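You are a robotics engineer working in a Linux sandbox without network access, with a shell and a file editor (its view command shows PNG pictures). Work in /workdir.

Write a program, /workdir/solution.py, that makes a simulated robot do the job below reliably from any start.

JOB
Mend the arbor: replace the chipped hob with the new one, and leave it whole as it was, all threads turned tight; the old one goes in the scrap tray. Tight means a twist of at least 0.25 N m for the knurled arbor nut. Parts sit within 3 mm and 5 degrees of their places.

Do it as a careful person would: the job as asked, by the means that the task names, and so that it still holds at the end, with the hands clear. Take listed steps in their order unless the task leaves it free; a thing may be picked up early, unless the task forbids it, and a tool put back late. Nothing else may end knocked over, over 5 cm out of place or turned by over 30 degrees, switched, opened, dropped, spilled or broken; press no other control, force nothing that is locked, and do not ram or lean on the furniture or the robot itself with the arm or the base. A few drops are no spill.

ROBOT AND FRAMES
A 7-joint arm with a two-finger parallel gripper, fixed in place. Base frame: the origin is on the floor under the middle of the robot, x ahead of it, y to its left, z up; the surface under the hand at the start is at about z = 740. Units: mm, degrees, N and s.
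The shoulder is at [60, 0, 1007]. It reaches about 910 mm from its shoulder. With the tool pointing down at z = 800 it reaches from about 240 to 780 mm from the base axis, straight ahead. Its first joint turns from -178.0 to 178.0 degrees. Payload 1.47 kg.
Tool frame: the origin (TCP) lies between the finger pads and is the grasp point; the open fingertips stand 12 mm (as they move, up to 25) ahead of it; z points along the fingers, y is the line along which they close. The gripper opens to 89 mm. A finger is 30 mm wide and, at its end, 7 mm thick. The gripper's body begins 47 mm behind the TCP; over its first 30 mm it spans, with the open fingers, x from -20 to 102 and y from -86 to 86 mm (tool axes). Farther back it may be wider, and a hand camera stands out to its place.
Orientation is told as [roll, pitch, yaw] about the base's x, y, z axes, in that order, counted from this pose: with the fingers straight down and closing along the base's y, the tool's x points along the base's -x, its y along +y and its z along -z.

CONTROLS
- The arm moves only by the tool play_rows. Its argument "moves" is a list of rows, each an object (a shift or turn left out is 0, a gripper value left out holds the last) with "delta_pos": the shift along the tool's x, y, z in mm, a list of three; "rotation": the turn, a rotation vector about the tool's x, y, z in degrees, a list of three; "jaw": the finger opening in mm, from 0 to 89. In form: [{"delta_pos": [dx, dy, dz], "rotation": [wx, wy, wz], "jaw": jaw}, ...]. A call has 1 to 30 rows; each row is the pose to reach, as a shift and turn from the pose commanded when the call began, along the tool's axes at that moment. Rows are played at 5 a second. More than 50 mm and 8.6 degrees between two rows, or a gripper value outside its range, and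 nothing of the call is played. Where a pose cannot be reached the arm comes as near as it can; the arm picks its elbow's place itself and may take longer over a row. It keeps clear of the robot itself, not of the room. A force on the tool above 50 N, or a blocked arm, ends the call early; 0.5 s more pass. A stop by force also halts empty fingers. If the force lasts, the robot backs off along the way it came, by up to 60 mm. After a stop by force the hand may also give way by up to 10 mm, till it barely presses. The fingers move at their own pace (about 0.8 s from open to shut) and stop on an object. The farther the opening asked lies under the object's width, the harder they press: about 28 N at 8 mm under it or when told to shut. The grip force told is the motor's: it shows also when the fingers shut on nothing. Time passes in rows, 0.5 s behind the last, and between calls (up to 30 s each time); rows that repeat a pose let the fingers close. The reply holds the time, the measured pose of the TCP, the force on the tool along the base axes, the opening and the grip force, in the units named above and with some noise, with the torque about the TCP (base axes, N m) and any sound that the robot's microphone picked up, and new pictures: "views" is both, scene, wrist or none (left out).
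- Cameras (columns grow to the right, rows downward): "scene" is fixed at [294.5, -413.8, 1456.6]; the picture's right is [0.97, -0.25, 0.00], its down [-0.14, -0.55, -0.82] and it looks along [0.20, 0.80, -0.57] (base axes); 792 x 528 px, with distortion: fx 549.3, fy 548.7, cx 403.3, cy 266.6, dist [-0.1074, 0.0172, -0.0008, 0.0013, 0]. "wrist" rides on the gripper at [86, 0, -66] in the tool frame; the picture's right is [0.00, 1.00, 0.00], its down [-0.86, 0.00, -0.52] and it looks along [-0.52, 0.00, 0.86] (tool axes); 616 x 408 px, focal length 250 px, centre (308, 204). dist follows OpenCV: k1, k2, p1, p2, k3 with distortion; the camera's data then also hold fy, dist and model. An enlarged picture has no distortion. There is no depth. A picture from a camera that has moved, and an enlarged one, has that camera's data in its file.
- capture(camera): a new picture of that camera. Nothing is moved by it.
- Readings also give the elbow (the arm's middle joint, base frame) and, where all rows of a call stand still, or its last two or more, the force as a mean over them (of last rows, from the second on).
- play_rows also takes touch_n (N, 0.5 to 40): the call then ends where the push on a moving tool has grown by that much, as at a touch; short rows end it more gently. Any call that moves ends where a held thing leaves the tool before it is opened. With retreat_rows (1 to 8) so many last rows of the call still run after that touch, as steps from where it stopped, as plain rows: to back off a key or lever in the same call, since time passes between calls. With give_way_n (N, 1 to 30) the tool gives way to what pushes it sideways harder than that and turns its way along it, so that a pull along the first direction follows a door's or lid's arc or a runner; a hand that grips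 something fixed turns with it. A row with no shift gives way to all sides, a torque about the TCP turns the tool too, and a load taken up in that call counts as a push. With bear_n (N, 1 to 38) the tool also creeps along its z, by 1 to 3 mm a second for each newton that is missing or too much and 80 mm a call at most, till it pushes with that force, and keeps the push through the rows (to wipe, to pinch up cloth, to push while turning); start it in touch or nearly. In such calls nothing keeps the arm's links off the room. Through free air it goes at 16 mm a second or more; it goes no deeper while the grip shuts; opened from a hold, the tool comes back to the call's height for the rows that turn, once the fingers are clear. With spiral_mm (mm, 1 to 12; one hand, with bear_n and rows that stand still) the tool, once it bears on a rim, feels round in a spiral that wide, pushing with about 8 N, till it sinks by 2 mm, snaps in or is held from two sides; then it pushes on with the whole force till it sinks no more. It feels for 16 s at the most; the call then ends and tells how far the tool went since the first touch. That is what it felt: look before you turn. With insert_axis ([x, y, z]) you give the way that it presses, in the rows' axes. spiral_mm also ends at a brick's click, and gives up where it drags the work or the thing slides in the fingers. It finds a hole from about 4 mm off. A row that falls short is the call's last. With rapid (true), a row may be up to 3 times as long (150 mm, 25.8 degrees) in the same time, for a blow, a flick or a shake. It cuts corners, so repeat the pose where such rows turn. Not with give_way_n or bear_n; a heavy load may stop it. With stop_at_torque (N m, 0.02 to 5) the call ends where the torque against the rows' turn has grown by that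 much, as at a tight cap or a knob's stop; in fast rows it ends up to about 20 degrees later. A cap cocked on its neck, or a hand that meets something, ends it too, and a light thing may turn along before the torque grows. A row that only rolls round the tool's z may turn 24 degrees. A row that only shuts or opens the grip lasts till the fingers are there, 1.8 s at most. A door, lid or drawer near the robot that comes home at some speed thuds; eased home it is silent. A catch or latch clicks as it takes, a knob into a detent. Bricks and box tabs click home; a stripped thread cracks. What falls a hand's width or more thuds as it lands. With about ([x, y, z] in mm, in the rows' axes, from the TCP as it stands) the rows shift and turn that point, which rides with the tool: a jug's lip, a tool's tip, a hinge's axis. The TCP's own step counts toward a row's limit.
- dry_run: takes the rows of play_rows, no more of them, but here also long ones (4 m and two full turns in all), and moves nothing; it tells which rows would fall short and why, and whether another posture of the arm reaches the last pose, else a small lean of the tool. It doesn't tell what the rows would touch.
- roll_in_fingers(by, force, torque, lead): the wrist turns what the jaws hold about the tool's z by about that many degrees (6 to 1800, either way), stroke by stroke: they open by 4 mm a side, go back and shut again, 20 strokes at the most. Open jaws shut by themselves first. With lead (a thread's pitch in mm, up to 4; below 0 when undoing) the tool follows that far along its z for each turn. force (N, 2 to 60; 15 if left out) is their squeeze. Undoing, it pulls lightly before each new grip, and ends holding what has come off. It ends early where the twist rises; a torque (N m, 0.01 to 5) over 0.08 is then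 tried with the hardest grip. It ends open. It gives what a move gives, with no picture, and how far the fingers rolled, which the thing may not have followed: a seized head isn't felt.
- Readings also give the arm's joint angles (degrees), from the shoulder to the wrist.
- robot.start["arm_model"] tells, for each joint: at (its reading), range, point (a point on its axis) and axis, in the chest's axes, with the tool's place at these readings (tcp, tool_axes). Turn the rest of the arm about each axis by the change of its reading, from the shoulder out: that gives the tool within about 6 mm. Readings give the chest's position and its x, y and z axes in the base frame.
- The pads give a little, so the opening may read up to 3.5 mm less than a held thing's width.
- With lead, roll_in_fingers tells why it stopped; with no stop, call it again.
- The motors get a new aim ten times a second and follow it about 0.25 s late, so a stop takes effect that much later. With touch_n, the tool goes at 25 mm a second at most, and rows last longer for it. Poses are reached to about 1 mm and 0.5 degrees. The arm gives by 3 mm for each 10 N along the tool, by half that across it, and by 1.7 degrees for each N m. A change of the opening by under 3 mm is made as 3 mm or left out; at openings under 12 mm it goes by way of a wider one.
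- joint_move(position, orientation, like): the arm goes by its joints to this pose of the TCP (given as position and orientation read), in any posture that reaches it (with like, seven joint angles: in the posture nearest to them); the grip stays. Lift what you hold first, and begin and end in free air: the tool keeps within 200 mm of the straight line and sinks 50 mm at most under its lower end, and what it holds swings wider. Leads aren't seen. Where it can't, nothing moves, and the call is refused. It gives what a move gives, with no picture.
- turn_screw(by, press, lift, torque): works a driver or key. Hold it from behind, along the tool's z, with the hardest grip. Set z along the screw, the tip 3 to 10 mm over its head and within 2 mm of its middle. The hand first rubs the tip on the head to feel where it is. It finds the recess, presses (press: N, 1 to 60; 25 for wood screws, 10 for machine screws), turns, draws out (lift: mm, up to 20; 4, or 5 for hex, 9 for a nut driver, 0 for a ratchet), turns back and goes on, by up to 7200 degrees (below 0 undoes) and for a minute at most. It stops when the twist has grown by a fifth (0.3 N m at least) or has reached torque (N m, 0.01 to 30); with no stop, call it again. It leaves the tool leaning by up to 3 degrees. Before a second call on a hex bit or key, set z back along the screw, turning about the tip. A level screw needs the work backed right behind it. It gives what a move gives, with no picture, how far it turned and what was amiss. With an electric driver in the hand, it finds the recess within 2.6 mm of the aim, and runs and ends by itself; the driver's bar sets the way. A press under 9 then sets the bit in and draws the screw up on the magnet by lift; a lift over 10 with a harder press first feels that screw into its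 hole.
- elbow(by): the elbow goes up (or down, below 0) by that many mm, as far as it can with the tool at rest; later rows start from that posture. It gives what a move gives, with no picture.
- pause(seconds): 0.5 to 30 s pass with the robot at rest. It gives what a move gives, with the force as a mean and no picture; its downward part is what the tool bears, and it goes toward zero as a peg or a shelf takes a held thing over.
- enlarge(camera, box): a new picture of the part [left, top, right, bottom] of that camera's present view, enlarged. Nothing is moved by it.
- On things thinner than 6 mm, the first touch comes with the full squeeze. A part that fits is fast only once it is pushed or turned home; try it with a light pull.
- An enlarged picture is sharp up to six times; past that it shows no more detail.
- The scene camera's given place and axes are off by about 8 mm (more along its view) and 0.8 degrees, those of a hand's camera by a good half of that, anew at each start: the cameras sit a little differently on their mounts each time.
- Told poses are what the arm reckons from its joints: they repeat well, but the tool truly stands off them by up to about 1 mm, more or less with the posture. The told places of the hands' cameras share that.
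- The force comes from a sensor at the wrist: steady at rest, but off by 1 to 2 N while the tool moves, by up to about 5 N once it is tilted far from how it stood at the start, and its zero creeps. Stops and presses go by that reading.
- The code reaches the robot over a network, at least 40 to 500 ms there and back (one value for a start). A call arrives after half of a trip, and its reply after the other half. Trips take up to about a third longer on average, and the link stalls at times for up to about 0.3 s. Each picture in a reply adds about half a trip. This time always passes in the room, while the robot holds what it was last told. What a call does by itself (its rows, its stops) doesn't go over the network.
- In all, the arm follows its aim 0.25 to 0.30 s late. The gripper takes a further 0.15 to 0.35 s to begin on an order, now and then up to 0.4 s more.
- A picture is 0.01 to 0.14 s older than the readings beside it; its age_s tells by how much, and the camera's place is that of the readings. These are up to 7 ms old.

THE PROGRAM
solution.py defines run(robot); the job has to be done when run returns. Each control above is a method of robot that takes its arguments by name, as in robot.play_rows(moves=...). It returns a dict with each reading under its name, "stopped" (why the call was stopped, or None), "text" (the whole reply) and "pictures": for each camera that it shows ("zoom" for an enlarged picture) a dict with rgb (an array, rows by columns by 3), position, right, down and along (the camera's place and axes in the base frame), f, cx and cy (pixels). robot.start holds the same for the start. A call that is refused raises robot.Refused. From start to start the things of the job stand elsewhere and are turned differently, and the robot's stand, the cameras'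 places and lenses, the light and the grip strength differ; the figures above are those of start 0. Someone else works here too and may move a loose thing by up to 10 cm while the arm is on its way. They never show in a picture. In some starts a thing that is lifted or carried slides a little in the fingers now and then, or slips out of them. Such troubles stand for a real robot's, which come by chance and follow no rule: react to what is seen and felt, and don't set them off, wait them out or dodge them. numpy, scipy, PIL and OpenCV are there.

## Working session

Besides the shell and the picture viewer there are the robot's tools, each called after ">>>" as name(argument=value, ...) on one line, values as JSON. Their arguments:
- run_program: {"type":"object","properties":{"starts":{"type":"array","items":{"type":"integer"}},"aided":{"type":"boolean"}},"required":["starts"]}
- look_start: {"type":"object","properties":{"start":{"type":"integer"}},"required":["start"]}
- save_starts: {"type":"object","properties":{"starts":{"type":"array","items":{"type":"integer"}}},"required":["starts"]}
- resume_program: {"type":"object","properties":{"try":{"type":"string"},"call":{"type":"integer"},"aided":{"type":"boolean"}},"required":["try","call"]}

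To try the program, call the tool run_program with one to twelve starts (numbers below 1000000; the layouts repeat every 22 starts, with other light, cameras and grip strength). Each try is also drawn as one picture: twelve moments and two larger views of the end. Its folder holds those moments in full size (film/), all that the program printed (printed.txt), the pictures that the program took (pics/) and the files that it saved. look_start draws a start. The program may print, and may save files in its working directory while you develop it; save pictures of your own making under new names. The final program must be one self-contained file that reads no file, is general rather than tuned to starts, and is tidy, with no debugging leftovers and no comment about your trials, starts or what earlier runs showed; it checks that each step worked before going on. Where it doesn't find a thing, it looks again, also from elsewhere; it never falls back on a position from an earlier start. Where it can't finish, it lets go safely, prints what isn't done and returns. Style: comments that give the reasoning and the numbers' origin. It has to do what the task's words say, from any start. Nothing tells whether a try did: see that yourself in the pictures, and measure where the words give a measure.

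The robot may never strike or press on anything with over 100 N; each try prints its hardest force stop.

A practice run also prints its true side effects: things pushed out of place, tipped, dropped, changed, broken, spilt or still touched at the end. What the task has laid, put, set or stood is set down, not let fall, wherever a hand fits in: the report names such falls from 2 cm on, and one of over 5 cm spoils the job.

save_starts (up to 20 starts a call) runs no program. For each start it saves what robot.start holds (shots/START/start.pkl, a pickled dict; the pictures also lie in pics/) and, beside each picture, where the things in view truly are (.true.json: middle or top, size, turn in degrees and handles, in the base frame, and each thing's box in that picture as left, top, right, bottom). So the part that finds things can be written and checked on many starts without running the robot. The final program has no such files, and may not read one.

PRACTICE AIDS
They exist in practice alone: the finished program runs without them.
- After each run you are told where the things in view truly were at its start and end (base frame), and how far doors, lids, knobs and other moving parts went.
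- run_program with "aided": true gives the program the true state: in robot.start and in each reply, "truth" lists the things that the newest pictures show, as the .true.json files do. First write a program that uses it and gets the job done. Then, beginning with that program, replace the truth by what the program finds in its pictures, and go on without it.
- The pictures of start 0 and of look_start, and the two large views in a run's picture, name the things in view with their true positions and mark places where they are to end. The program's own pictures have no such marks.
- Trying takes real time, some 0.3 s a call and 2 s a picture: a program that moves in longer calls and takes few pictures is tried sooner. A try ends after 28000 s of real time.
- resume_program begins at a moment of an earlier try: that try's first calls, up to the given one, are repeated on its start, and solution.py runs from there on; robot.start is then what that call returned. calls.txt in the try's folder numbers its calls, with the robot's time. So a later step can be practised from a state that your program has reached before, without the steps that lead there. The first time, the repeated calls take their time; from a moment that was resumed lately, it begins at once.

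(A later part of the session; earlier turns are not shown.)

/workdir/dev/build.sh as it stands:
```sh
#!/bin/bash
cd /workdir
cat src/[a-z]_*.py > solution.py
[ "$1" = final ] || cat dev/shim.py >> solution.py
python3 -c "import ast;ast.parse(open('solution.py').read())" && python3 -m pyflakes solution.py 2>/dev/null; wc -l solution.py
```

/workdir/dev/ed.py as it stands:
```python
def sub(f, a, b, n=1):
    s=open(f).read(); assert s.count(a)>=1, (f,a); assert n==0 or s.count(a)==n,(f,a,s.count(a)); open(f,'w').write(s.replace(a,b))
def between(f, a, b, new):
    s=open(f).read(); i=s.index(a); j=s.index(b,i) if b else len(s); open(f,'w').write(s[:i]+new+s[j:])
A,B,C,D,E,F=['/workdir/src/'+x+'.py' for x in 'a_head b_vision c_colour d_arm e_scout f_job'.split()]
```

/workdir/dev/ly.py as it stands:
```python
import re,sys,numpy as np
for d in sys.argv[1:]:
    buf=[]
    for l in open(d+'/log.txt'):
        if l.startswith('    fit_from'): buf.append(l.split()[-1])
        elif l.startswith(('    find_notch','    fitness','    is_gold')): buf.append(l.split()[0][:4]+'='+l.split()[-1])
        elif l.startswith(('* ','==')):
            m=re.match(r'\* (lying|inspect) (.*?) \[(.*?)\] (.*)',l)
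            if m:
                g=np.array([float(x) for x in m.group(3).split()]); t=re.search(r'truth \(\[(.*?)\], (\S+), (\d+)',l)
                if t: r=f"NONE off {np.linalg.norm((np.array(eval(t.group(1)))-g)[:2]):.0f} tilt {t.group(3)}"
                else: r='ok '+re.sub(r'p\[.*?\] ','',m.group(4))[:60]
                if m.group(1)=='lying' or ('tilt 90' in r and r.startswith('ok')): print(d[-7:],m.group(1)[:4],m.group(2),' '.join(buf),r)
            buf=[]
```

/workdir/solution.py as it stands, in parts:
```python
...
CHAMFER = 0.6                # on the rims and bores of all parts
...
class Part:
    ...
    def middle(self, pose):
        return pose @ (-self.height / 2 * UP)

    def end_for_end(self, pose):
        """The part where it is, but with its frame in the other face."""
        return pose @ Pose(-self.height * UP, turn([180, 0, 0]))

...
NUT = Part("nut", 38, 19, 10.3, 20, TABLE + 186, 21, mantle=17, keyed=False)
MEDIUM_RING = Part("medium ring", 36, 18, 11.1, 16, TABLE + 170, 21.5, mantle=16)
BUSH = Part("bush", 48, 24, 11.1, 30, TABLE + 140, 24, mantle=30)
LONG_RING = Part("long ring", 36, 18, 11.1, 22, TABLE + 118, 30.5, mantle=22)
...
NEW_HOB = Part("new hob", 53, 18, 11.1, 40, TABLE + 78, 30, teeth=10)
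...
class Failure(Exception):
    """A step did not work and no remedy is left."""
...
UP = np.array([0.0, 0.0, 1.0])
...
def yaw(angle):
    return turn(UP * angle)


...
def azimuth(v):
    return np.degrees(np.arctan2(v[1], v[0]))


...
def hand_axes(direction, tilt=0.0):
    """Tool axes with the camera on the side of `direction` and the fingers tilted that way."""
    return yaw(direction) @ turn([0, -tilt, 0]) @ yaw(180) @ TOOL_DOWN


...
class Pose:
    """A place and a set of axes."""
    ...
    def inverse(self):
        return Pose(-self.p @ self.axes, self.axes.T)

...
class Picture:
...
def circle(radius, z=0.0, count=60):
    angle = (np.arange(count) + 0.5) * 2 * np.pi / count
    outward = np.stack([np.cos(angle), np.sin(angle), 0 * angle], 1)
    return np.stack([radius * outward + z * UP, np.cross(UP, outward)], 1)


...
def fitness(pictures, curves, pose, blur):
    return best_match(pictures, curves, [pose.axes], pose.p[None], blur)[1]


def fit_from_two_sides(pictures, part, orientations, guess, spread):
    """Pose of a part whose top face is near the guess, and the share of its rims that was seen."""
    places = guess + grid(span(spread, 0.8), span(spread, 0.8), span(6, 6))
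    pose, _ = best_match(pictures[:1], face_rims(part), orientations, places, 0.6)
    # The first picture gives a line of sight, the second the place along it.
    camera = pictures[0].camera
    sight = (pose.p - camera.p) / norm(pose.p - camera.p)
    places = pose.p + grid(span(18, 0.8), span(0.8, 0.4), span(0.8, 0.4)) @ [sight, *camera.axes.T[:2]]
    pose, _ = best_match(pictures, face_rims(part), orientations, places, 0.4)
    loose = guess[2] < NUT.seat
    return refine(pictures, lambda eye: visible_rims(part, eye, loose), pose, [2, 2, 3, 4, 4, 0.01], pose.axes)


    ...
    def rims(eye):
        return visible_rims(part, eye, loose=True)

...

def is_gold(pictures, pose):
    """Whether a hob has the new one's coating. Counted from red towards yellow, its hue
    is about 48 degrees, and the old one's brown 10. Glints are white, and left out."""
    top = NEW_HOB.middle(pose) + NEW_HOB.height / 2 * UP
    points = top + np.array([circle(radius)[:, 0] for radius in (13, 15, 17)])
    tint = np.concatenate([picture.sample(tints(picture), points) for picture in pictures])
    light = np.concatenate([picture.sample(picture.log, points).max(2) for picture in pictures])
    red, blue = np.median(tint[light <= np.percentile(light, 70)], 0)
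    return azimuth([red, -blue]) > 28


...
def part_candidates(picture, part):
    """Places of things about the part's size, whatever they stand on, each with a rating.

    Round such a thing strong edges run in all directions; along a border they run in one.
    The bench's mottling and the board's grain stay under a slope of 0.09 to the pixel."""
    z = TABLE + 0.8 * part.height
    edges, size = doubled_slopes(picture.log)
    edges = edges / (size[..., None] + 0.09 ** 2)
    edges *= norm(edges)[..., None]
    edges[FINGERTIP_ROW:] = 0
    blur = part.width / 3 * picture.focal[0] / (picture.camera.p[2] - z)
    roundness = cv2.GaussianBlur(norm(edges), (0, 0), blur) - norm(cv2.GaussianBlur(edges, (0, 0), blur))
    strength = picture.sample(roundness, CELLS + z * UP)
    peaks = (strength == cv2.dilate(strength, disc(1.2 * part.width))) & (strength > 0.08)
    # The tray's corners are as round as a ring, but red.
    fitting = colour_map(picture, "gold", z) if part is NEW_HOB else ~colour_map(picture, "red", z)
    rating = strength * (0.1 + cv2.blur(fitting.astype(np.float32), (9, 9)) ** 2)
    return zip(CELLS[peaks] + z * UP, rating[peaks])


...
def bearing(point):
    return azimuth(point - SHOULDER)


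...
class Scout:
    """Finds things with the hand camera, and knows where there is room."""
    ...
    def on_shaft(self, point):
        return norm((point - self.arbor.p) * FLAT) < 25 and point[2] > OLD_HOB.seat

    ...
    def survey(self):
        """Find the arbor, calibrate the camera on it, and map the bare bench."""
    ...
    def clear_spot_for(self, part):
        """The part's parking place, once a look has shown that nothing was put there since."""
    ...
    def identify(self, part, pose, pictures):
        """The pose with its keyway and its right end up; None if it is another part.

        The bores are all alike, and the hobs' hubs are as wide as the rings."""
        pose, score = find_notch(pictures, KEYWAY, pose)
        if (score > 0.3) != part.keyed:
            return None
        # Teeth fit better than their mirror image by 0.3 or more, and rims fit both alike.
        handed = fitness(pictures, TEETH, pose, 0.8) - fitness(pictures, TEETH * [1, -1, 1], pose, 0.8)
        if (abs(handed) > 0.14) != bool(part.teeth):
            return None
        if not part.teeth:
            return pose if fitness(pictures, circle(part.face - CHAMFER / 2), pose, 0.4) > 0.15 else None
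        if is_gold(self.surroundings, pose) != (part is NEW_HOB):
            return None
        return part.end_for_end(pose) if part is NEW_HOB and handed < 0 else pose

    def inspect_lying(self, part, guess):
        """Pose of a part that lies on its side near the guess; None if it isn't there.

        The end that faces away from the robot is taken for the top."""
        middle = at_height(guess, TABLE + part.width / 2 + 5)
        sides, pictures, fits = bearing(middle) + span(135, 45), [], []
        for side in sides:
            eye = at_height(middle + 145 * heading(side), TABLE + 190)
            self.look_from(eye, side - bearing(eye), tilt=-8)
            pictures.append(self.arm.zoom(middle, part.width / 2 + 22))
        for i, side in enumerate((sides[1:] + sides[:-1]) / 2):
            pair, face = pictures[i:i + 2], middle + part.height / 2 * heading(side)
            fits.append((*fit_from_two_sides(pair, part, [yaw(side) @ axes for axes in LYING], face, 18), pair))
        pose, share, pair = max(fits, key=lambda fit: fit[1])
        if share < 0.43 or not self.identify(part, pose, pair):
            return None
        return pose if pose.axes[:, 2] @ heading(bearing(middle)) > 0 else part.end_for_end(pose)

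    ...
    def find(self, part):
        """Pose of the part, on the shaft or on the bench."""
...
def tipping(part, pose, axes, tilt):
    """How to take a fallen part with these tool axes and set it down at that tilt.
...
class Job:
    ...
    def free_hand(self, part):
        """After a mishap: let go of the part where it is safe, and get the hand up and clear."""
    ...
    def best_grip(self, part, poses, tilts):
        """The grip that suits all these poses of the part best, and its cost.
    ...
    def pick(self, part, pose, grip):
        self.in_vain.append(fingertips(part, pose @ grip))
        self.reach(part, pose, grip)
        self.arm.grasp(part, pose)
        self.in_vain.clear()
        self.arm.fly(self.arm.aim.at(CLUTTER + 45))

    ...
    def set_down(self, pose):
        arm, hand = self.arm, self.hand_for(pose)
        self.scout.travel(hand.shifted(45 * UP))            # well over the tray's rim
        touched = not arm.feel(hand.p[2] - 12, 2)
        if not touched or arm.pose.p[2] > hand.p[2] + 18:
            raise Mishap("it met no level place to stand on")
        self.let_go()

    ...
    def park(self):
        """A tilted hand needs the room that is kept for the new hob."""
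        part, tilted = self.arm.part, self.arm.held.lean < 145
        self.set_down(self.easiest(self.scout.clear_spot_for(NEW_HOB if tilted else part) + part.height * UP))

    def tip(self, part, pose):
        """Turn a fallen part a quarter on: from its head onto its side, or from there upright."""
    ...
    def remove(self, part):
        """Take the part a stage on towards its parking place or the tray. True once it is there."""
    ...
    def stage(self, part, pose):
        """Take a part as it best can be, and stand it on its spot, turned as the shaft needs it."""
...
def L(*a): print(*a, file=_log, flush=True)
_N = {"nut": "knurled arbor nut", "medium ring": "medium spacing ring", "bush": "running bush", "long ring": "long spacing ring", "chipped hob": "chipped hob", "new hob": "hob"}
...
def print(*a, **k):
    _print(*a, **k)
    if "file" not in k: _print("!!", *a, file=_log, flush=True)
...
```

View /tmp/m1.png

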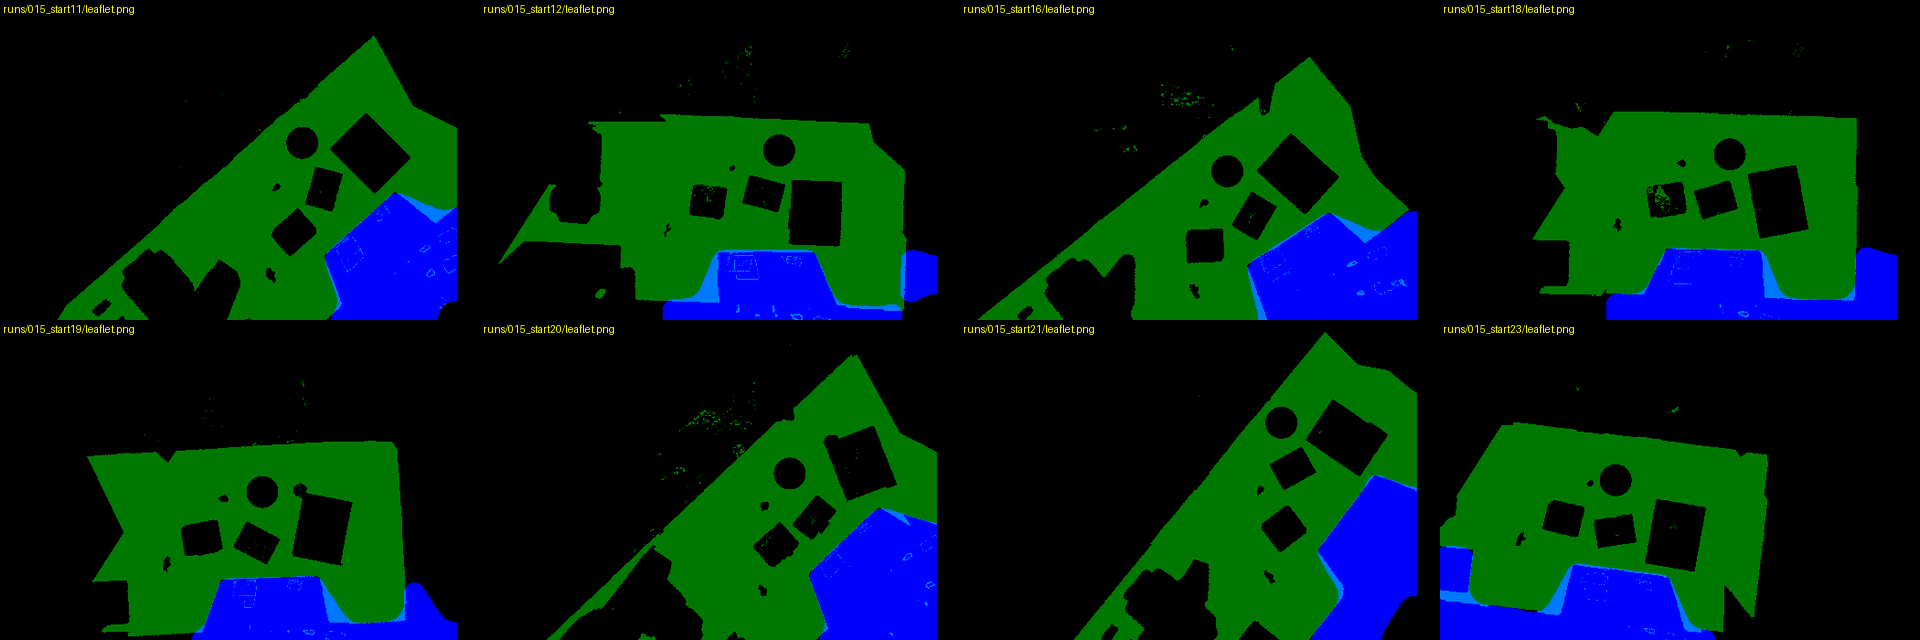

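```bash
cd /workdir/dev; python3 - <<'EOF'
from ed import *
sub(C,'''def is_gold(pictures, pose):
    """Whether a hob has the new one's coating. Counted from red towards yellow, its hue
    is about 48 degrees, and the old one's brown 10. Glints are white, and left out."""
    top = NEW_HOB.middle(pose) + NEW_HOB.height / 2 * UP
    points = top + np.array([circle(radius)[:, 0] for radius in (13, 15, 17)])
''','''def is_gold(pictures, pose):
    """Whether this face belongs to the new hob, by its coating. Counted from red towards
    yellow, its hue is about 48 degrees, and the old hob's brown 10. White glints are left out."""
    top = NEW_HOB.middle(pose) + NEW_HOB.height / 2 * UP
    points = top + np.array([circle(radius)[:, 0] for radius in (13, 15, 17)])
''')
sub(C,"    return azimuth([red, -blue]) > 28\n","    return blue < -0.12 and azimuth([red, -blue]) > 28\n")
sub(C,"(strength > 0.08)","(strength > 0.02)")
sub(E,'''        if share < 0.43 or not self.identify(part, pose, pair):
            return None
''','''        # Keyway and teeth show badly at this slant, so more is asked of the rims.
        if share < 0.54 or not shows_rim(pair, part, pose):
            return None
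        if part is not BUSH and is_gold(self.surroundings, pose) != (part is NEW_HOB):
            return None
''')
sub(E,'''        if not part.teeth:
            return pose if fitness(pictures, circle(part.face - CHAMFER / 2), pose, 0.4) > 0.15 else None
        if is_gold(self.surroundings, pose) != (part is NEW_HOB):
''','''        if not shows_rim(pictures, part, pose):
            return None
        if part.teeth and is_gold(self.surroundings, pose) != (part is NEW_HOB):
''')
sub(B,'''def fit_from_two_sides(''','''def shows_rim(pictures, part, pose):
    """Whether the outer rim is there too, not the bore alone. A hob's hardly shows at all."""
    return part.teeth or fitness(pictures, circle(part.face - CHAMFER / 2), pose, 0.4) > 0.25


def fit_from_two_sides(''')
EOF
cat > scen1.py <<'EOF'

# ======== dev scenario: lay parts down, look at them, stand them on their heads, look again
import itertools as _it
_ov = Scout.overviews
Scout.overviews = lambda s, near: _it.islice(_ov(s, near), 3)
_oa = Scout.on_arbor
Scout.on_arbor = lambda s, part: _oa(s, part) if part in s.left_at and s.on_shaft(s.left_at[part]) else None
def _mend(self):
    arm, scout = self.arm, self.scout
    scout.survey()
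    rng = np.random.default_rng(int(abs(scout.arbor.p[0])))
    for part in (NUT, MEDIUM_RING, BUSH, LONG_RING, NEW_HOB):
        try:
            if part is not NEW_HOB:
                while not self.remove(part): pass
            if part in (BUSH, LONG_RING) and rng.random() < 0.5: continue
            pose = scout.find(part)
            if pose.lean > 5:
                self.stage(part, pose); pose = scout.find(part)
            L("== lay down", part.name)
            self.tip(part, part.end_for_end(pose))
            pose = scout.find(part)
            flat = replace(part, width=part.height)
            hand, grip = tipping(flat, pose, hand_axes(azimuth(pose.axes[:, 2]) + 90, 0), 0)
            self.pick(flat, hand @ grip.inverse(), grip)
            spot = scout.clear_spot_for(NEW_HOB); spin = rng.uniform(-50, 140)
            self.set_down(Pose(spot + part.height * UP, yaw(bearing(spot) + spin)))
            L("* turned to", azimuth(arm.aim.axes[:, 0]) - 90, "spin", spin)
            for _ in range(4):
                pose = scout.find(part)
                if pose.lean < 45: break
                self.tip(part, pose)
            L("== standing", part.name, _st["truth"][_N[part.name]])
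            if part is not NEW_HOB:
                self.pick(part, pose, self.best_grip(part, [pose], [0])[0]); self.park()
        except Failure as m:
            print("failure", part.name, m); self.free_hand(part)
    self.steps = []
    raise Failure("scenario over")
Job.mend = _mend
EOF
cd ..; dev/build.sh; cat dev/scen1.py >> solution.py
```

```text
1594 solution.py
```

>>> run_program(starts=[12,16,18,19,20,21,24,25], aided=true)

```text
start 12: the program ran to its end; ended at 659 s after 459 calls; force stops 0; side effects: arbor top on the floor; picture: runs/016_start12/film.png
truly, at the start (base frame, mm): milling arbor middle [541.0, 239.0, 838.0], turned -105.0 degrees; short spacing ring middle [541.0, 238.0, 812.0], turned 165.0 degrees; hob middle [580.0, 504.0, 772.0], turned -145.0 degrees; long spacing ring middle [541.0, 239.0, 869.0], turned 165.0 degrees; running bush middle [541.0, 239.0, 895.0], turned 165.0 degrees; medium spacing ring middle [541.0, 239.0, 918.0], turned 165.0 degrees; knurled arbor nut middle [541.0, 239.0, 936.0], turned -105.0 degrees; chipped hob middle [541.0, 239.0, 838.0], turned 165.0 degrees; scrap tray top [572.0, 2.0, 744.0], turned -97.0 degrees
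truly, at the end (base frame, mm): milling arbor middle [541.0, 239.0, 838.0], turned -105.0 degrees; short spacing ring middle [541.0, 238.0, 812.0], turned 165.0 degrees; hob middle [473.0, -141.0, 767.0], turned -103.0 degrees; long spacing ring middle [425.0, -135.0, 758.0], turned 168.0 degrees; running bush middle [471.0, 25.0, 755.0], turned 92.0 degrees; knurled arbor nut middle [382.0, 329.0, 759.0], turned -36.0 degrees; chipped hob middle [541.0, 238.0, 838.0], turned 165.0 degrees; scrap tray top [572.0, 2.0, 744.0], turned -97.0 degrees; scrap tray middle [572.0, 2.0, 755.0], turned -97.0 degrees; urethane spring middle [434.0, 103.0, 770.0], turned -105.0 degrees; drill chuck middle [684.0, -167.0, 757.0], turned 173.0 degrees
truly, parts that move: brown postal box left side turns from 90 (shut) to 0 (open) degrees: 0 at the start, 0 to 0 on the way, 0 at the end; brown postal box left front ear turns from 90 (shut) to 0 (open) degrees: 0 at the start, 0 to 0 on the way, 0 at the end; brown postal box left back ear turns from 90 (shut) to 0 (open) degrees: 0 at the start, 0 to 0 on the way, 0 at the end; brown postal box left lid wing turns from 90 (shut) to 0 (open) degrees: 0 at the start, 0 to 0 on the way, 0 at the end
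failure nut the nut was not found
failure medium ring it slipped out of the fingers
failure bush it slipped out of the fingers
failure long ring it slipped out of the fingers
failure new hob the new hob was not found
Stopped: scenario over.
Not done: clear the hand

start 16: the program ran to its end; ended at 1473 s after 912 calls; force stops 0; side effects: none; picture: runs/016_start16/film.png
truly, at the start (base frame, mm): milling arbor middle [639.0, 284.0, 838.0], turned -31.0 degrees; short spacing ring middle [639.0, 284.0, 812.0], turned -121.0 degrees; hob middle [410.0, 363.0, 772.0], turned -108.0 degrees; long spacing ring middle [639.0, 284.0, 869.0], turned -121.0 degrees; running bush middle [639.0, 284.0, 895.0], turned -121.0 degrees; medium spacing ring middle [639.0, 284.0, 918.0], turned -121.0 degrees; knurled arbor nut middle [639.0, 284.0, 936.0], turned -31.0 degrees; chipped hob middle [639.0, 284.0, 838.0], turned -121.0 degrees; scrap tray top [761.0, 75.0, 744.0], turned -87.0 degrees
truly, at the end (base frame, mm): 
failure nut the nut was not found
failure bush the arm was stopped (stopped in row 13: the arm was blocked (arm near the robot's body); the commanded pose is now the measured one)
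Stopped: scenario over.
Not done: clear the hand

start 18: the program ran to its end; ended at 866 s after 586 calls; force stops 0; side effects: none; picture: runs/016_start18/film.png
truly, at the start (base frame, mm): milling arbor middle [569.0, 208.0, 838.0], turned -73.0 degrees; short spacing ring middle [569.0, 208.0, 812.0], turned -163.0 degrees; hob middle [622.0, 393.0, 772.0], turned -72.0 degrees; long spacing ring middle [569.0, 208.0, 869.0], turned -163.0 degrees; running bush middle [569.0, 208.0, 895.0], turned -163.0 degrees; medium spacing ring middle [569.0, 208.0, 918.0], turned -163.0 degrees; knurled arbor nut middle [569.0, 208.0, 936.0], turned -73.0 degrees; chipped hob middle [569.0, 208.0, 838.0], turned -163.0 degrees; scrap tray top [568.0, 0.0, 744.0], turned -82.0 degrees
truly, at the end (base frame, mm): milling arbor middle [569.0, 208.0, 838.0], turned -73.0 degrees; short spacing ring middle [569.0, 208.0, 812.0], turned -163.0 degrees; hob middle [252.0, -221.0, 767.0], turned -147.0 degrees; long spacing ring middle [605.0, -201.0, 758.0], turned -166.0 degrees; running bush middle [461.0, -100.0, 755.0], turned 162.0 degrees; medium spacing ring middle [345.0, 456.0, 748.0], turned -94.0 degrees; knurled arbor nut middle [401.0, 288.0, 759.0], turned -42.0 degrees; chipped hob middle [569.0, 208.0, 838.0], turned -163.0 degrees; scrap tray top [568.0, 0.0, 744.0], turned -82.0 degrees; drill chuck middle [668.0, -204.0, 757.0], turned 173.0 degrees; scrap tray middle [568.0, 0.0, 755.0], turned -82.0 degrees; urethane spring middle [414.0, 63.0, 770.0], turned -104.0 degrees
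truly, parts that move: brown postal box left side turns from 90 (shut) to 0 (open) degrees: 0 at the start, 0 to 0 on the way, 0 at the end; brown postal box left front ear turns from 90 (shut) to 0 (open) degrees: 0 at the start, 0 to 0 on the way, 0 at the end; brown postal box left lid wing turns from 90 (shut) to 0 (open) degrees: 0 at the start, 0 to 0 on the way, 0 at the end; brown postal box left back ear turns from 90 (shut) to 0 (open) degrees: 0 at the start, 0 to 0 on the way, 0 at the end; brown postal box back wall turns from 90 (shut) to 0 (open) degrees: -0 at the start, -0 to -0 on the way, -0 at the end
failure nut the nut was not found
failure medium ring the arm fell short
failure long ring it slipped out of the fingers
failure new hob it slipped out of the fingers
Stopped: scenario over.
Not done: clear the hand

start 19: the program ran to its end; ended at 931 s after 594 calls; force stops 0; side effects: none; picture: runs/016_start19/film.png
truly, at the start (base frame, mm): milling arbor middle [670.0, 122.0, 838.0], turned -117.0 degrees; short spacing ring middle [670.0, 122.0, 812.0], turned 153.0 degrees; hob middle [441.0, 303.0, 763.0], turned -42.0 degrees; long spacing ring middle [670.0, 122.0, 869.0], turned 153.0 degrees; running bush middle [670.0, 122.0, 895.0], turned 153.0 degrees; medium spacing ring middle [670.0, 122.0, 918.0], turned 153.0 degrees; knurled arbor nut middle [670.0, 122.0, 936.0], turned -117.0 degrees; chipped hob middle [670.0, 122.0, 838.0], turned 153.0 degrees; scrap tray top [648.0, -109.0, 744.0], turned -79.0 degrees
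truly, at the end (base frame, mm): milling arbor middle [670.0, 122.0, 838.0], turned -117.0 degrees; short spacing ring middle [670.0, 122.0, 812.0], turned 153.0 degrees; hob middle [499.0, -195.0, 760.0], turned 148.0 degrees; long spacing ring middle [425.0, -77.0, 751.0], turned 133.0 degrees; running bush middle [545.0, -13.0, 755.0], turned 133.0 degrees; medium spacing ring middle [487.0, -102.0, 748.0], turned 132.0 degrees; knurled arbor nut middle [483.0, 157.0, 759.0], turned -74.0 degrees; chipped hob middle [670.0, 122.0, 838.0], turned 153.0 degrees; scrap tray top [648.0, -109.0, 744.0], turned -79.0 degrees; urethane spring middle [478.0, -16.0, 770.0], turned -99.0 degrees; scrap tray middle [648.0, -109.0, 755.0], turned -79.0 degrees; drill chuck middle [754.0, -260.0, 757.0], turned 178.0 degrees
truly, parts that move: brown postal box left back ear turns from 90 (shut) to 0 (open) degrees: 0 at the start, 0 to 0 on the way, 0 at the end; brown postal box left side turns from 90 (shut) to 0 (open) degrees: 0 at the start, 0 to 0 on the way, 0 at the end; brown postal box left front ear turns from 90 (shut) to 0 (open) degrees: 0 at the start, 0 to 0 on the way, 0 at the end; brown postal box left lid wing turns from 90 (shut) to 0 (open) degrees: 0 at the start, 0 to 0 on the way, 0 at the end
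failure nut the nut was not found
failure medium ring it slipped out of the fingers
Stopped: scenario over.
Not done: clear the hand

start 20: the program ran to its end; ended at 1203 s after 792 calls; force stops 0; side effects: none; picture: runs/016_start20/film.png
truly, at the start (base frame, mm): milling arbor middle [565.0, 459.0, 838.0], turned -39.0 degrees; short spacing ring middle [565.0, 460.0, 812.0], turned -129.0 degrees; hob middle [238.0, 517.0, 772.0], turned 51.0 degrees; long spacing ring middle [565.0, 460.0, 869.0], turned -129.0 degrees; running bush middle [565.0, 460.0, 895.0], turned -129.0 degrees; medium spacing ring middle [565.0, 460.0, 918.0], turned -129.0 degrees; knurled arbor nut middle [565.0, 459.0, 936.0], turned -39.0 degrees; chipped hob middle [565.0, 459.0, 838.0], turned -129.0 degrees; scrap tray top [676.0, 292.0, 744.0], turned -48.0 degrees
truly, at the end (base frame, mm): milling arbor middle [565.0, 459.0, 838.0], turned -39.0 degrees; short spacing ring middle [565.0, 460.0, 812.0], turned -129.0 degrees; hob middle [644.0, 64.0, 760.0], turned -128.0 degrees; long spacing ring middle [440.0, 251.0, 751.0], turned -142.0 degrees; running bush middle [485.0, 141.0, 764.0], turned -79.0 degrees; medium spacing ring middle [588.0, 208.0, 748.0], turned -179.0 degrees; knurled arbor nut middle [392.0, 379.0, 759.0], turned -30.0 degrees; chipped hob middle [565.0, 459.0, 838.0], turned -129.0 degrees; scrap tray top [676.0, 292.0, 744.0], turned -48.0 degrees; urethane spring middle [507.0, 243.0, 770.0], turned -59.0 degrees; scrap tray middle [676.0, 292.0, 755.0], turned -48.0 degrees
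truly, parts that move: brown postal box left side turns from 90 (shut) to 0 (open) degrees: 0 at the start, 0 to 0 on the way, 0 at the end; brown postal box left front ear turns from 90 (shut) to 0 (open) degrees: 0 at the start, 0 to 0 on the way, 0 at the end; brown postal box left back ear turns from 90 (shut) to 0 (open) degrees: 0 at the start, 0 to 0 on the way, 0 at the end; brown postal box left lid wing turns from 90 (shut) to 0 (open) degrees: 0 at the start, 0 to 0 on the way, 0 at the end
failure nut the nut was not found
failure bush the bush was not found
Stopped: scenario over.
Not done: clear the hand

start 21: the program ran to its end; ended at 1741 s after 1132 calls; force stops 0; side effects: none; picture: runs/016_start21/film.png
truly, at the start (base frame, mm): milling arbor middle [344.0, 451.0, 838.0], turned -61.0 degrees; short spacing ring middle [344.0, 451.0, 812.0], turned -151.0 degrees; hob middle [177.0, 590.0, 772.0], turned 69.0 degrees; long spacing ring middle [344.0, 451.0, 869.0], turned -151.0 degrees; running bush middle [344.0, 451.0, 895.0], turned -151.0 degrees; medium spacing ring middle [344.0, 451.0, 918.0], turned -151.0 degrees; knurled arbor nut middle [344.0, 451.0, 936.0], turned -61.0 degrees; chipped hob middle [344.0, 451.0, 838.0], turned -151.0 degrees; scrap tray top [595.0, 412.0, 744.0], turned -52.0 degrees; urethane spring middle [433.0, 313.0, 770.0], turned -52.0 degrees
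truly, at the end (base frame, mm): 
Stopped: scenario over.
Not done: clear the hand

start 24: the program ran to its end; ended at 597 s after 356 calls; force stops 0; side effects: none; picture: runs/016_start24/film.png
truly, at the start (base frame, mm): milling arbor middle [379.0, -574.0, 838.0], turned -140.0 degrees; short spacing ring middle [379.0, -574.0, 812.0], turned 130.0 degrees; hob middle [308.0, -418.0, 760.0], turned -166.0 degrees; long spacing ring middle [379.0, -574.0, 869.0], turned 130.0 degrees; running bush middle [379.0, -574.0, 895.0], turned 130.0 degrees; medium spacing ring middle [379.0, -574.0, 918.0], turned 130.0 degrees; knurled arbor nut middle [379.0, -574.0, 936.0], turned -140.0 degrees; chipped hob middle [379.0, -574.0, 838.0], turned 130.0 degrees; scrap tray top [241.0, -726.0, 744.0], turned -150.0 degrees; urethane spring middle [144.0, -550.0, 770.0], turned -143.0 degrees
truly, at the end (base frame, mm): milling arbor middle [379.0, -574.0, 838.0], turned -140.0 degrees; short spacing ring middle [379.0, -574.0, 812.0], turned 130.0 degrees; hob middle [220.0, -467.0, 767.0], turned -151.0 degrees; long spacing ring middle [276.0, -449.0, 757.0], turned 27.0 degrees; running bush middle [317.0, -358.0, 755.0], turned 72.0 degrees; knurled arbor nut middle [184.0, -531.0, 750.0], turned -71.0 degrees; chipped hob middle [379.0, -574.0, 838.0], turned 130.0 degrees; scrap tray top [241.0, -726.0, 744.0], turned -150.0 degrees; urethane spring middle [144.0, -550.0, 770.0], turned -143.0 degrees; scrap tray middle [241.0, -726.0, 755.0], turned -150.0 degrees
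failure nut it slipped out of the fingers
failure medium ring it slipped out of the fingers
failure bush it slipped out of the fingers
failure long ring the long ring was not found
failure new hob the new hob was not found
Stopped: scenario over.
Not done: clear the hand

start 25: the program ran to its end; ended at 868 s after 481 calls; force stops 0; side effects: none; picture: runs/016_start25/film.png
truly, at the start (base frame, mm): milling arbor middle [479.0, 273.0, 838.0], turned -57.0 degrees; short spacing ring middle [479.0, 273.0, 812.0], turned -147.0 degrees; hob middle [700.0, 327.0, 760.0], turned -171.0 degrees; long spacing ring middle [479.0, 273.0, 869.0], turned -147.0 degrees; running bush middle [479.0, 273.0, 895.0], turned -147.0 degrees; medium spacing ring middle [479.0, 273.0, 918.0], turned -147.0 degrees; knurled arbor nut middle [479.0, 273.0, 936.0], turned -57.0 degrees; chipped hob middle [479.0, 273.0, 838.0], turned -147.0 degrees; scrap tray top [631.0, 14.0, 744.0], turned -55.0 degrees; urethane spring middle [490.0, 124.0, 770.0], turned -106.0 degrees; scrap tray middle [631.0, 14.0, 755.0], turned -55.0 degrees
truly, at the end (base frame, mm): 
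truly, parts that move: brown postal box left side turns from 90 (shut) to 0 (open) degrees: 0 at the start, 0 to 0 on the way, 0 at the end; brown postal box left back ear turns from 90 (shut) to 0 (open) degrees: 0 at the start, 0 to 0 on the way, 0 at the end; brown postal box left front ear turns from 90 (shut) to 0 (open) degrees: 0 at the start, 0 to 0 on the way, 0 at the end
failure nut the nut was not found
failure new hob it slipped out of the fingers
Stopped: scenario over.
Not done: clear the hand
```

```bash
cd /workdir; du -sh runs/016*/pics | head -3; df -h . | tail -1; python3 dev/ly.py runs/016* | cut -c1-165
```

```text
42M	runs/016_start12/pics
88M	runs/016_start16/pics
52M	runs/016_start18/pics
/dev/vda        252G  2.3G   79G   3% /
start12 lyin nut 0.38 0.41 0.47 0.52 0.32 0.43 NONE off 7 tilt 90
start12 lyin nut 0.12 0.10 0.10 0.07 0.07 0.10 NONE off 108 tilt 90
start12 lyin long ring 0.29 0.29 0.89 0.87 0.23 0.27 fitn=0.63 is_g=0.00 ok lean 90.1 err[-0.2 -1.  -0.3] yaw90.9 tilt 90 [ 91.3 -40.9  
start12 lyin new hob 0.30 0.22 0.27 0.20 0.29 0.24 NONE off 244 tilt 90
start12 lyin new hob 0.32 0.39 0.37 0.35 0.25 0.25 NONE off 95 tilt 90
start16 lyin nut 0.37 0.42 0.53 0.53 0.43 0.37 NONE off 9 tilt 90
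start16 lyin nut 0.33 0.37 0.38 0.31 0.28 0.30 NONE off 132 tilt 90
start16 lyin medium ring 0.32 0.33 0.80 0.45 0.29 0.25 fitn=0.63 is_g=0.00 ok lean 90.0 err[ 1.4 -0.9 -0.1] yaw-89.2 tilt 90 [99.6 -8.6 -0
start16 lyin medium ring 0.26 0.22 0.34 0.69 0.38 0.26 fitn=0.62 is_g=0.00 ok lean 89.6 err[ 1.1 -1.1 -0.4] yaw90.4 tilt 90 [82.1 57.1  0.
start16 lyin bush 0.38 0.34 0.77 0.42 0.27 0.32 fitn=0.70 ok lean 90.1 err[-137.2 -272.1 -130.9] yaw-63.3 tilt 0 [99.5 -9
start16 lyin bush 0.61 0.59 0.29 0.33 0.74 0.65 fitn=0.59 ok lean 90.0 err[-127.3 -272.1 -131.1] yaw-152.5 tilt 0 [ 7.1 9
start16 lyin long ring 0.28 0.30 0.79 0.34 0.23 0.26 fitn=0.65 is_g=0.00 ok lean 90.1 err[   4.7 -375.7 -110.6] yaw-83.5 tilt 0 [ 91.3 -
start16 lyin long ring 0.66 0.26 0.26 0.69 0.68 0.19 fitn=0.65 is_g=0.00 ok lean 90.2 err[ -28.  -318.6 -111.3] yaw-22.3 tilt 0 [81.2 58
start16 lyin new hob 0.44 0.41 0.47 0.63 0.33 0.40 is_g=1.00 ok lean 89.6 err[ 227.1 -448.1   -5.8] yaw114.9 tilt 0 [99.5  9
start16 lyin new hob 0.61 0.81 0.44 0.52 0.73 0.76 is_g=1.00 ok lean 90.0 err[ 242.2 -455.4   -5.4] yaw8.2 tilt 0 [16.2 98.7
start18 lyin nut 0.40 0.39 0.47 0.47 0.34 0.36 NONE off 3 tilt 90
start18 lyin nut 0.09 0.07 0.06 0.05 0.03 0.11 NONE off 90 tilt 90
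start18 lyin medium ring 0.18 0.24 0.82 0.69 0.31 0.23 fitn=0.52 is_g=0.00 ok lean 89.7 err[ 0.1 -0.  -0.3] yaw89.9 tilt 90 [66.8 74.4  0.
start18 lyin medium ring 0.16 0.22 0.26 0.58 0.25 0.32 fitn=0.48 is_g=0.00 ok lean 89.9 err[-0.2 -0.1  0.3] yaw89.2 tilt 90 [34.4 93.9  0.
start18 lyin long ring 0.19 0.21 0.82 0.81 0.23 0.18 fitn=0.65 is_g=0.00 ok lean 90.0 err[-0.5  0.6 -0. ] yaw89.9 tilt 90 [ 90.6 -42.4  
start18 lyin long ring 0.22 0.22 0.80 0.81 0.19 0.19 fitn=0.68 is_g=0.00 ok lean 90.2 err[-0.4  0.1 -0.3] yaw-89.0 tilt 90 [ 91.4 -40.7 
start19 lyin nut 0.40 0.38 0.52 0.49 0.37 0.27 NONE off 5 tilt 90
start19 lyin nut 0.40 0.30 0.44 0.40 0.46 0.41 NONE off 163 tilt 90
start19 lyin new hob 0.40 0.45 0.48 0.82 0.43 0.28 is_g=1.00 ok lean 89.5 err[-0.5  0.6 -1.8] yaw-89.8 tilt 90 [ 97.8 -20.7 
start19 lyin new hob 0.46 0.38 0.38 0.82 0.48 0.33 is_g=1.00 ok lean 89.8 err[ 0.1  1.1 -1.5] yaw-88.7 tilt 90 [97.1 24.1  0
start19 lyin new hob 0.41 0.48 0.42 0.82 0.30 0.35 is_g=1.00 ok lean 89.5 err[-0.2  0.5 -1.6] yaw-91.2 tilt 90 [ 98.1 -19.2 
start20 lyin nut 0.36 0.47 0.49 0.54 0.41 0.41 NONE off 6 tilt 90
start20 lyin medium ring 0.39 0.41 0.67 0.38 0.27 0.30 fitn=0.55 is_g=0.00 ok lean 89.5 err[ 0.1  1.1 -0.1] yaw-90.3 tilt 90 [97.3 23.2  0
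start20 lyin medium ring 0.40 0.32 0.67 0.34 0.30 0.30 fitn=0.58 is_g=0.00 ok lean 89.8 err[0.3 0.5 0.5] yaw-91.1 tilt 90 [99.9  5.3  0.3]
start20 lyin bush 0.40 0.43 0.54 0.49 0.33 0.32 NONE off 3 tilt 90
start20 lyin bush 0.41 0.36 0.31 0.29 0.30 0.28 NONE off 106 tilt 90
start20 lyin new hob 0.44 0.46 0.36 0.63 0.37 0.40 is_g=1.00 ok lean 90.2 err[ 0.8 -0.1 -0.1] yaw-90.5 tilt 90 [91.3 40.9 -0
start20 lyin new hob 0.43 0.75 0.49 0.51 0.37 0.71 is_g=1.00 ok lean 90.0 err[ 0.8  0.2 -0.2] yaw-89.3 tilt 90 [ 45.  -89.3 
start20 lyin new hob 0.43 0.51 0.47 0.65 0.35 0.41 is_g=1.00 ok lean 90.1 err[-0.   0.  -0.5] yaw-90.5 tilt 90 [91.8 39.8 -0
start21 lyin nut 0.52 0.50 0.61 0.59 0.50 0.46 fitn=0.34 is_g=0.00 ok lean 91.0 err[ 0.5 -2.2 -0.2] yaw-95.9 tilt 90 [20.6 97.8 -1
start21 lyin nut 0.55 0.52 0.60 0.61 0.40 0.39 fitn=0.37 is_g=0.00 ok lean 89.6 err[ 0.6 -2.1 -0. ] yaw95.1 tilt 90 [24.4 97.   0.
start21 lyin medium ring 0.43 0.45 0.45 0.82 0.38 0.42 fitn=0.60 is_g=0.00 ok lean 90.2 err[ 0.9 -0.   0.4] yaw-88.4 tilt 90 [ 5.9 99.8 -0
start21 lyin medium ring 0.49 0.74 0.44 0.36 0.35 0.73 fitn=0.59 is_g=0.00 ok lean 90.0 err[ 0.3 -0.6 -1. ] yaw-91.5 tilt 90 [96.3 26.8  0
start21 lyin bush 0.41 0.46 0.84 0.88 0.42 0.37 fitn=0.64 ok lean 90.1 err[1.1 0.7 0. ] yaw90.0 tilt 90 [13.9 99.  -0.2]
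start21 lyin bush 0.47 0.82 0.47 0.40 0.46 0.73 fitn=0.70 ok lean 90.0 err[ 0.2 -0.3 -0.4] yaw91.4 tilt 90 [99.3 12.  -0.
start21 lyin long ring 0.25 0.33 0.72 0.88 0.28 0.36 fitn=0.63 is_g=0.00 ok lean 90.0 err[-186.4  -17.  -111. ] yaw55.1 tilt 0 [ 8.2 99.
start21 lyin long ring 0.73 0.29 0.37 0.90 0.83 0.23 fitn=0.59 is_g=0.00 ok lean 90.1 err[-185.5   -5.6 -111. ] yaw95.3 tilt 0 [-56.4  8
start21 lyin new hob 0.38 0.47 0.55 0.71 0.56 0.37 is_g=1.00 ok lean 90.2 err[ -12.9 -160.6   -5.7] yaw-166.3 tilt 0 [10.7 9
start21 lyin new hob 0.48 0.83 0.45 0.54 0.46 0.78 is_g=1.00 ok lean 89.8 err[ -20.3 -145.8   -6.1] yaw-47.5 tilt 0 [93.6 35
start21 lyin new hob 0.53 0.62 0.79 0.84 0.45 0.53 is_g=1.00 ok lean 89.9 err[ -28.3 -158.6   -5.8] yaw14.6 tilt 0 [10.2 99.
start24 lyin new hob 0.18 0.28 0.26 0.28 0.29 0.27 NONE off 147 tilt 90
start24 lyin new hob 0.16 0.17 0.18 0.25 0.38 0.18 NONE off 106 tilt 90
start25 lyin nut 0.35 0.35 0.44 0.47 0.36 0.42 NONE off 9 tilt 90
start25 lyin nut 0.11 0.06 0.07 0.04 0.05 0.09 NONE off 100 tilt 90
start25 lyin medium ring 0.28 0.27 0.57 0.34 0.25 0.26 fitn=0.57 is_g=0.00 ok lean 89.8 err[ 0.1 -1.   0.9] yaw91.1 tilt 90 [ 97.3 -23.   
start25 lyin medium ring 0.34 0.74 0.41 0.28 0.28 0.60 fitn=0.61 is_g=0.00 ok lean 90.4 err[-0.9 -0.6  0.5] yaw-89.8 tilt 90 [ 45.6 -89.  
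```

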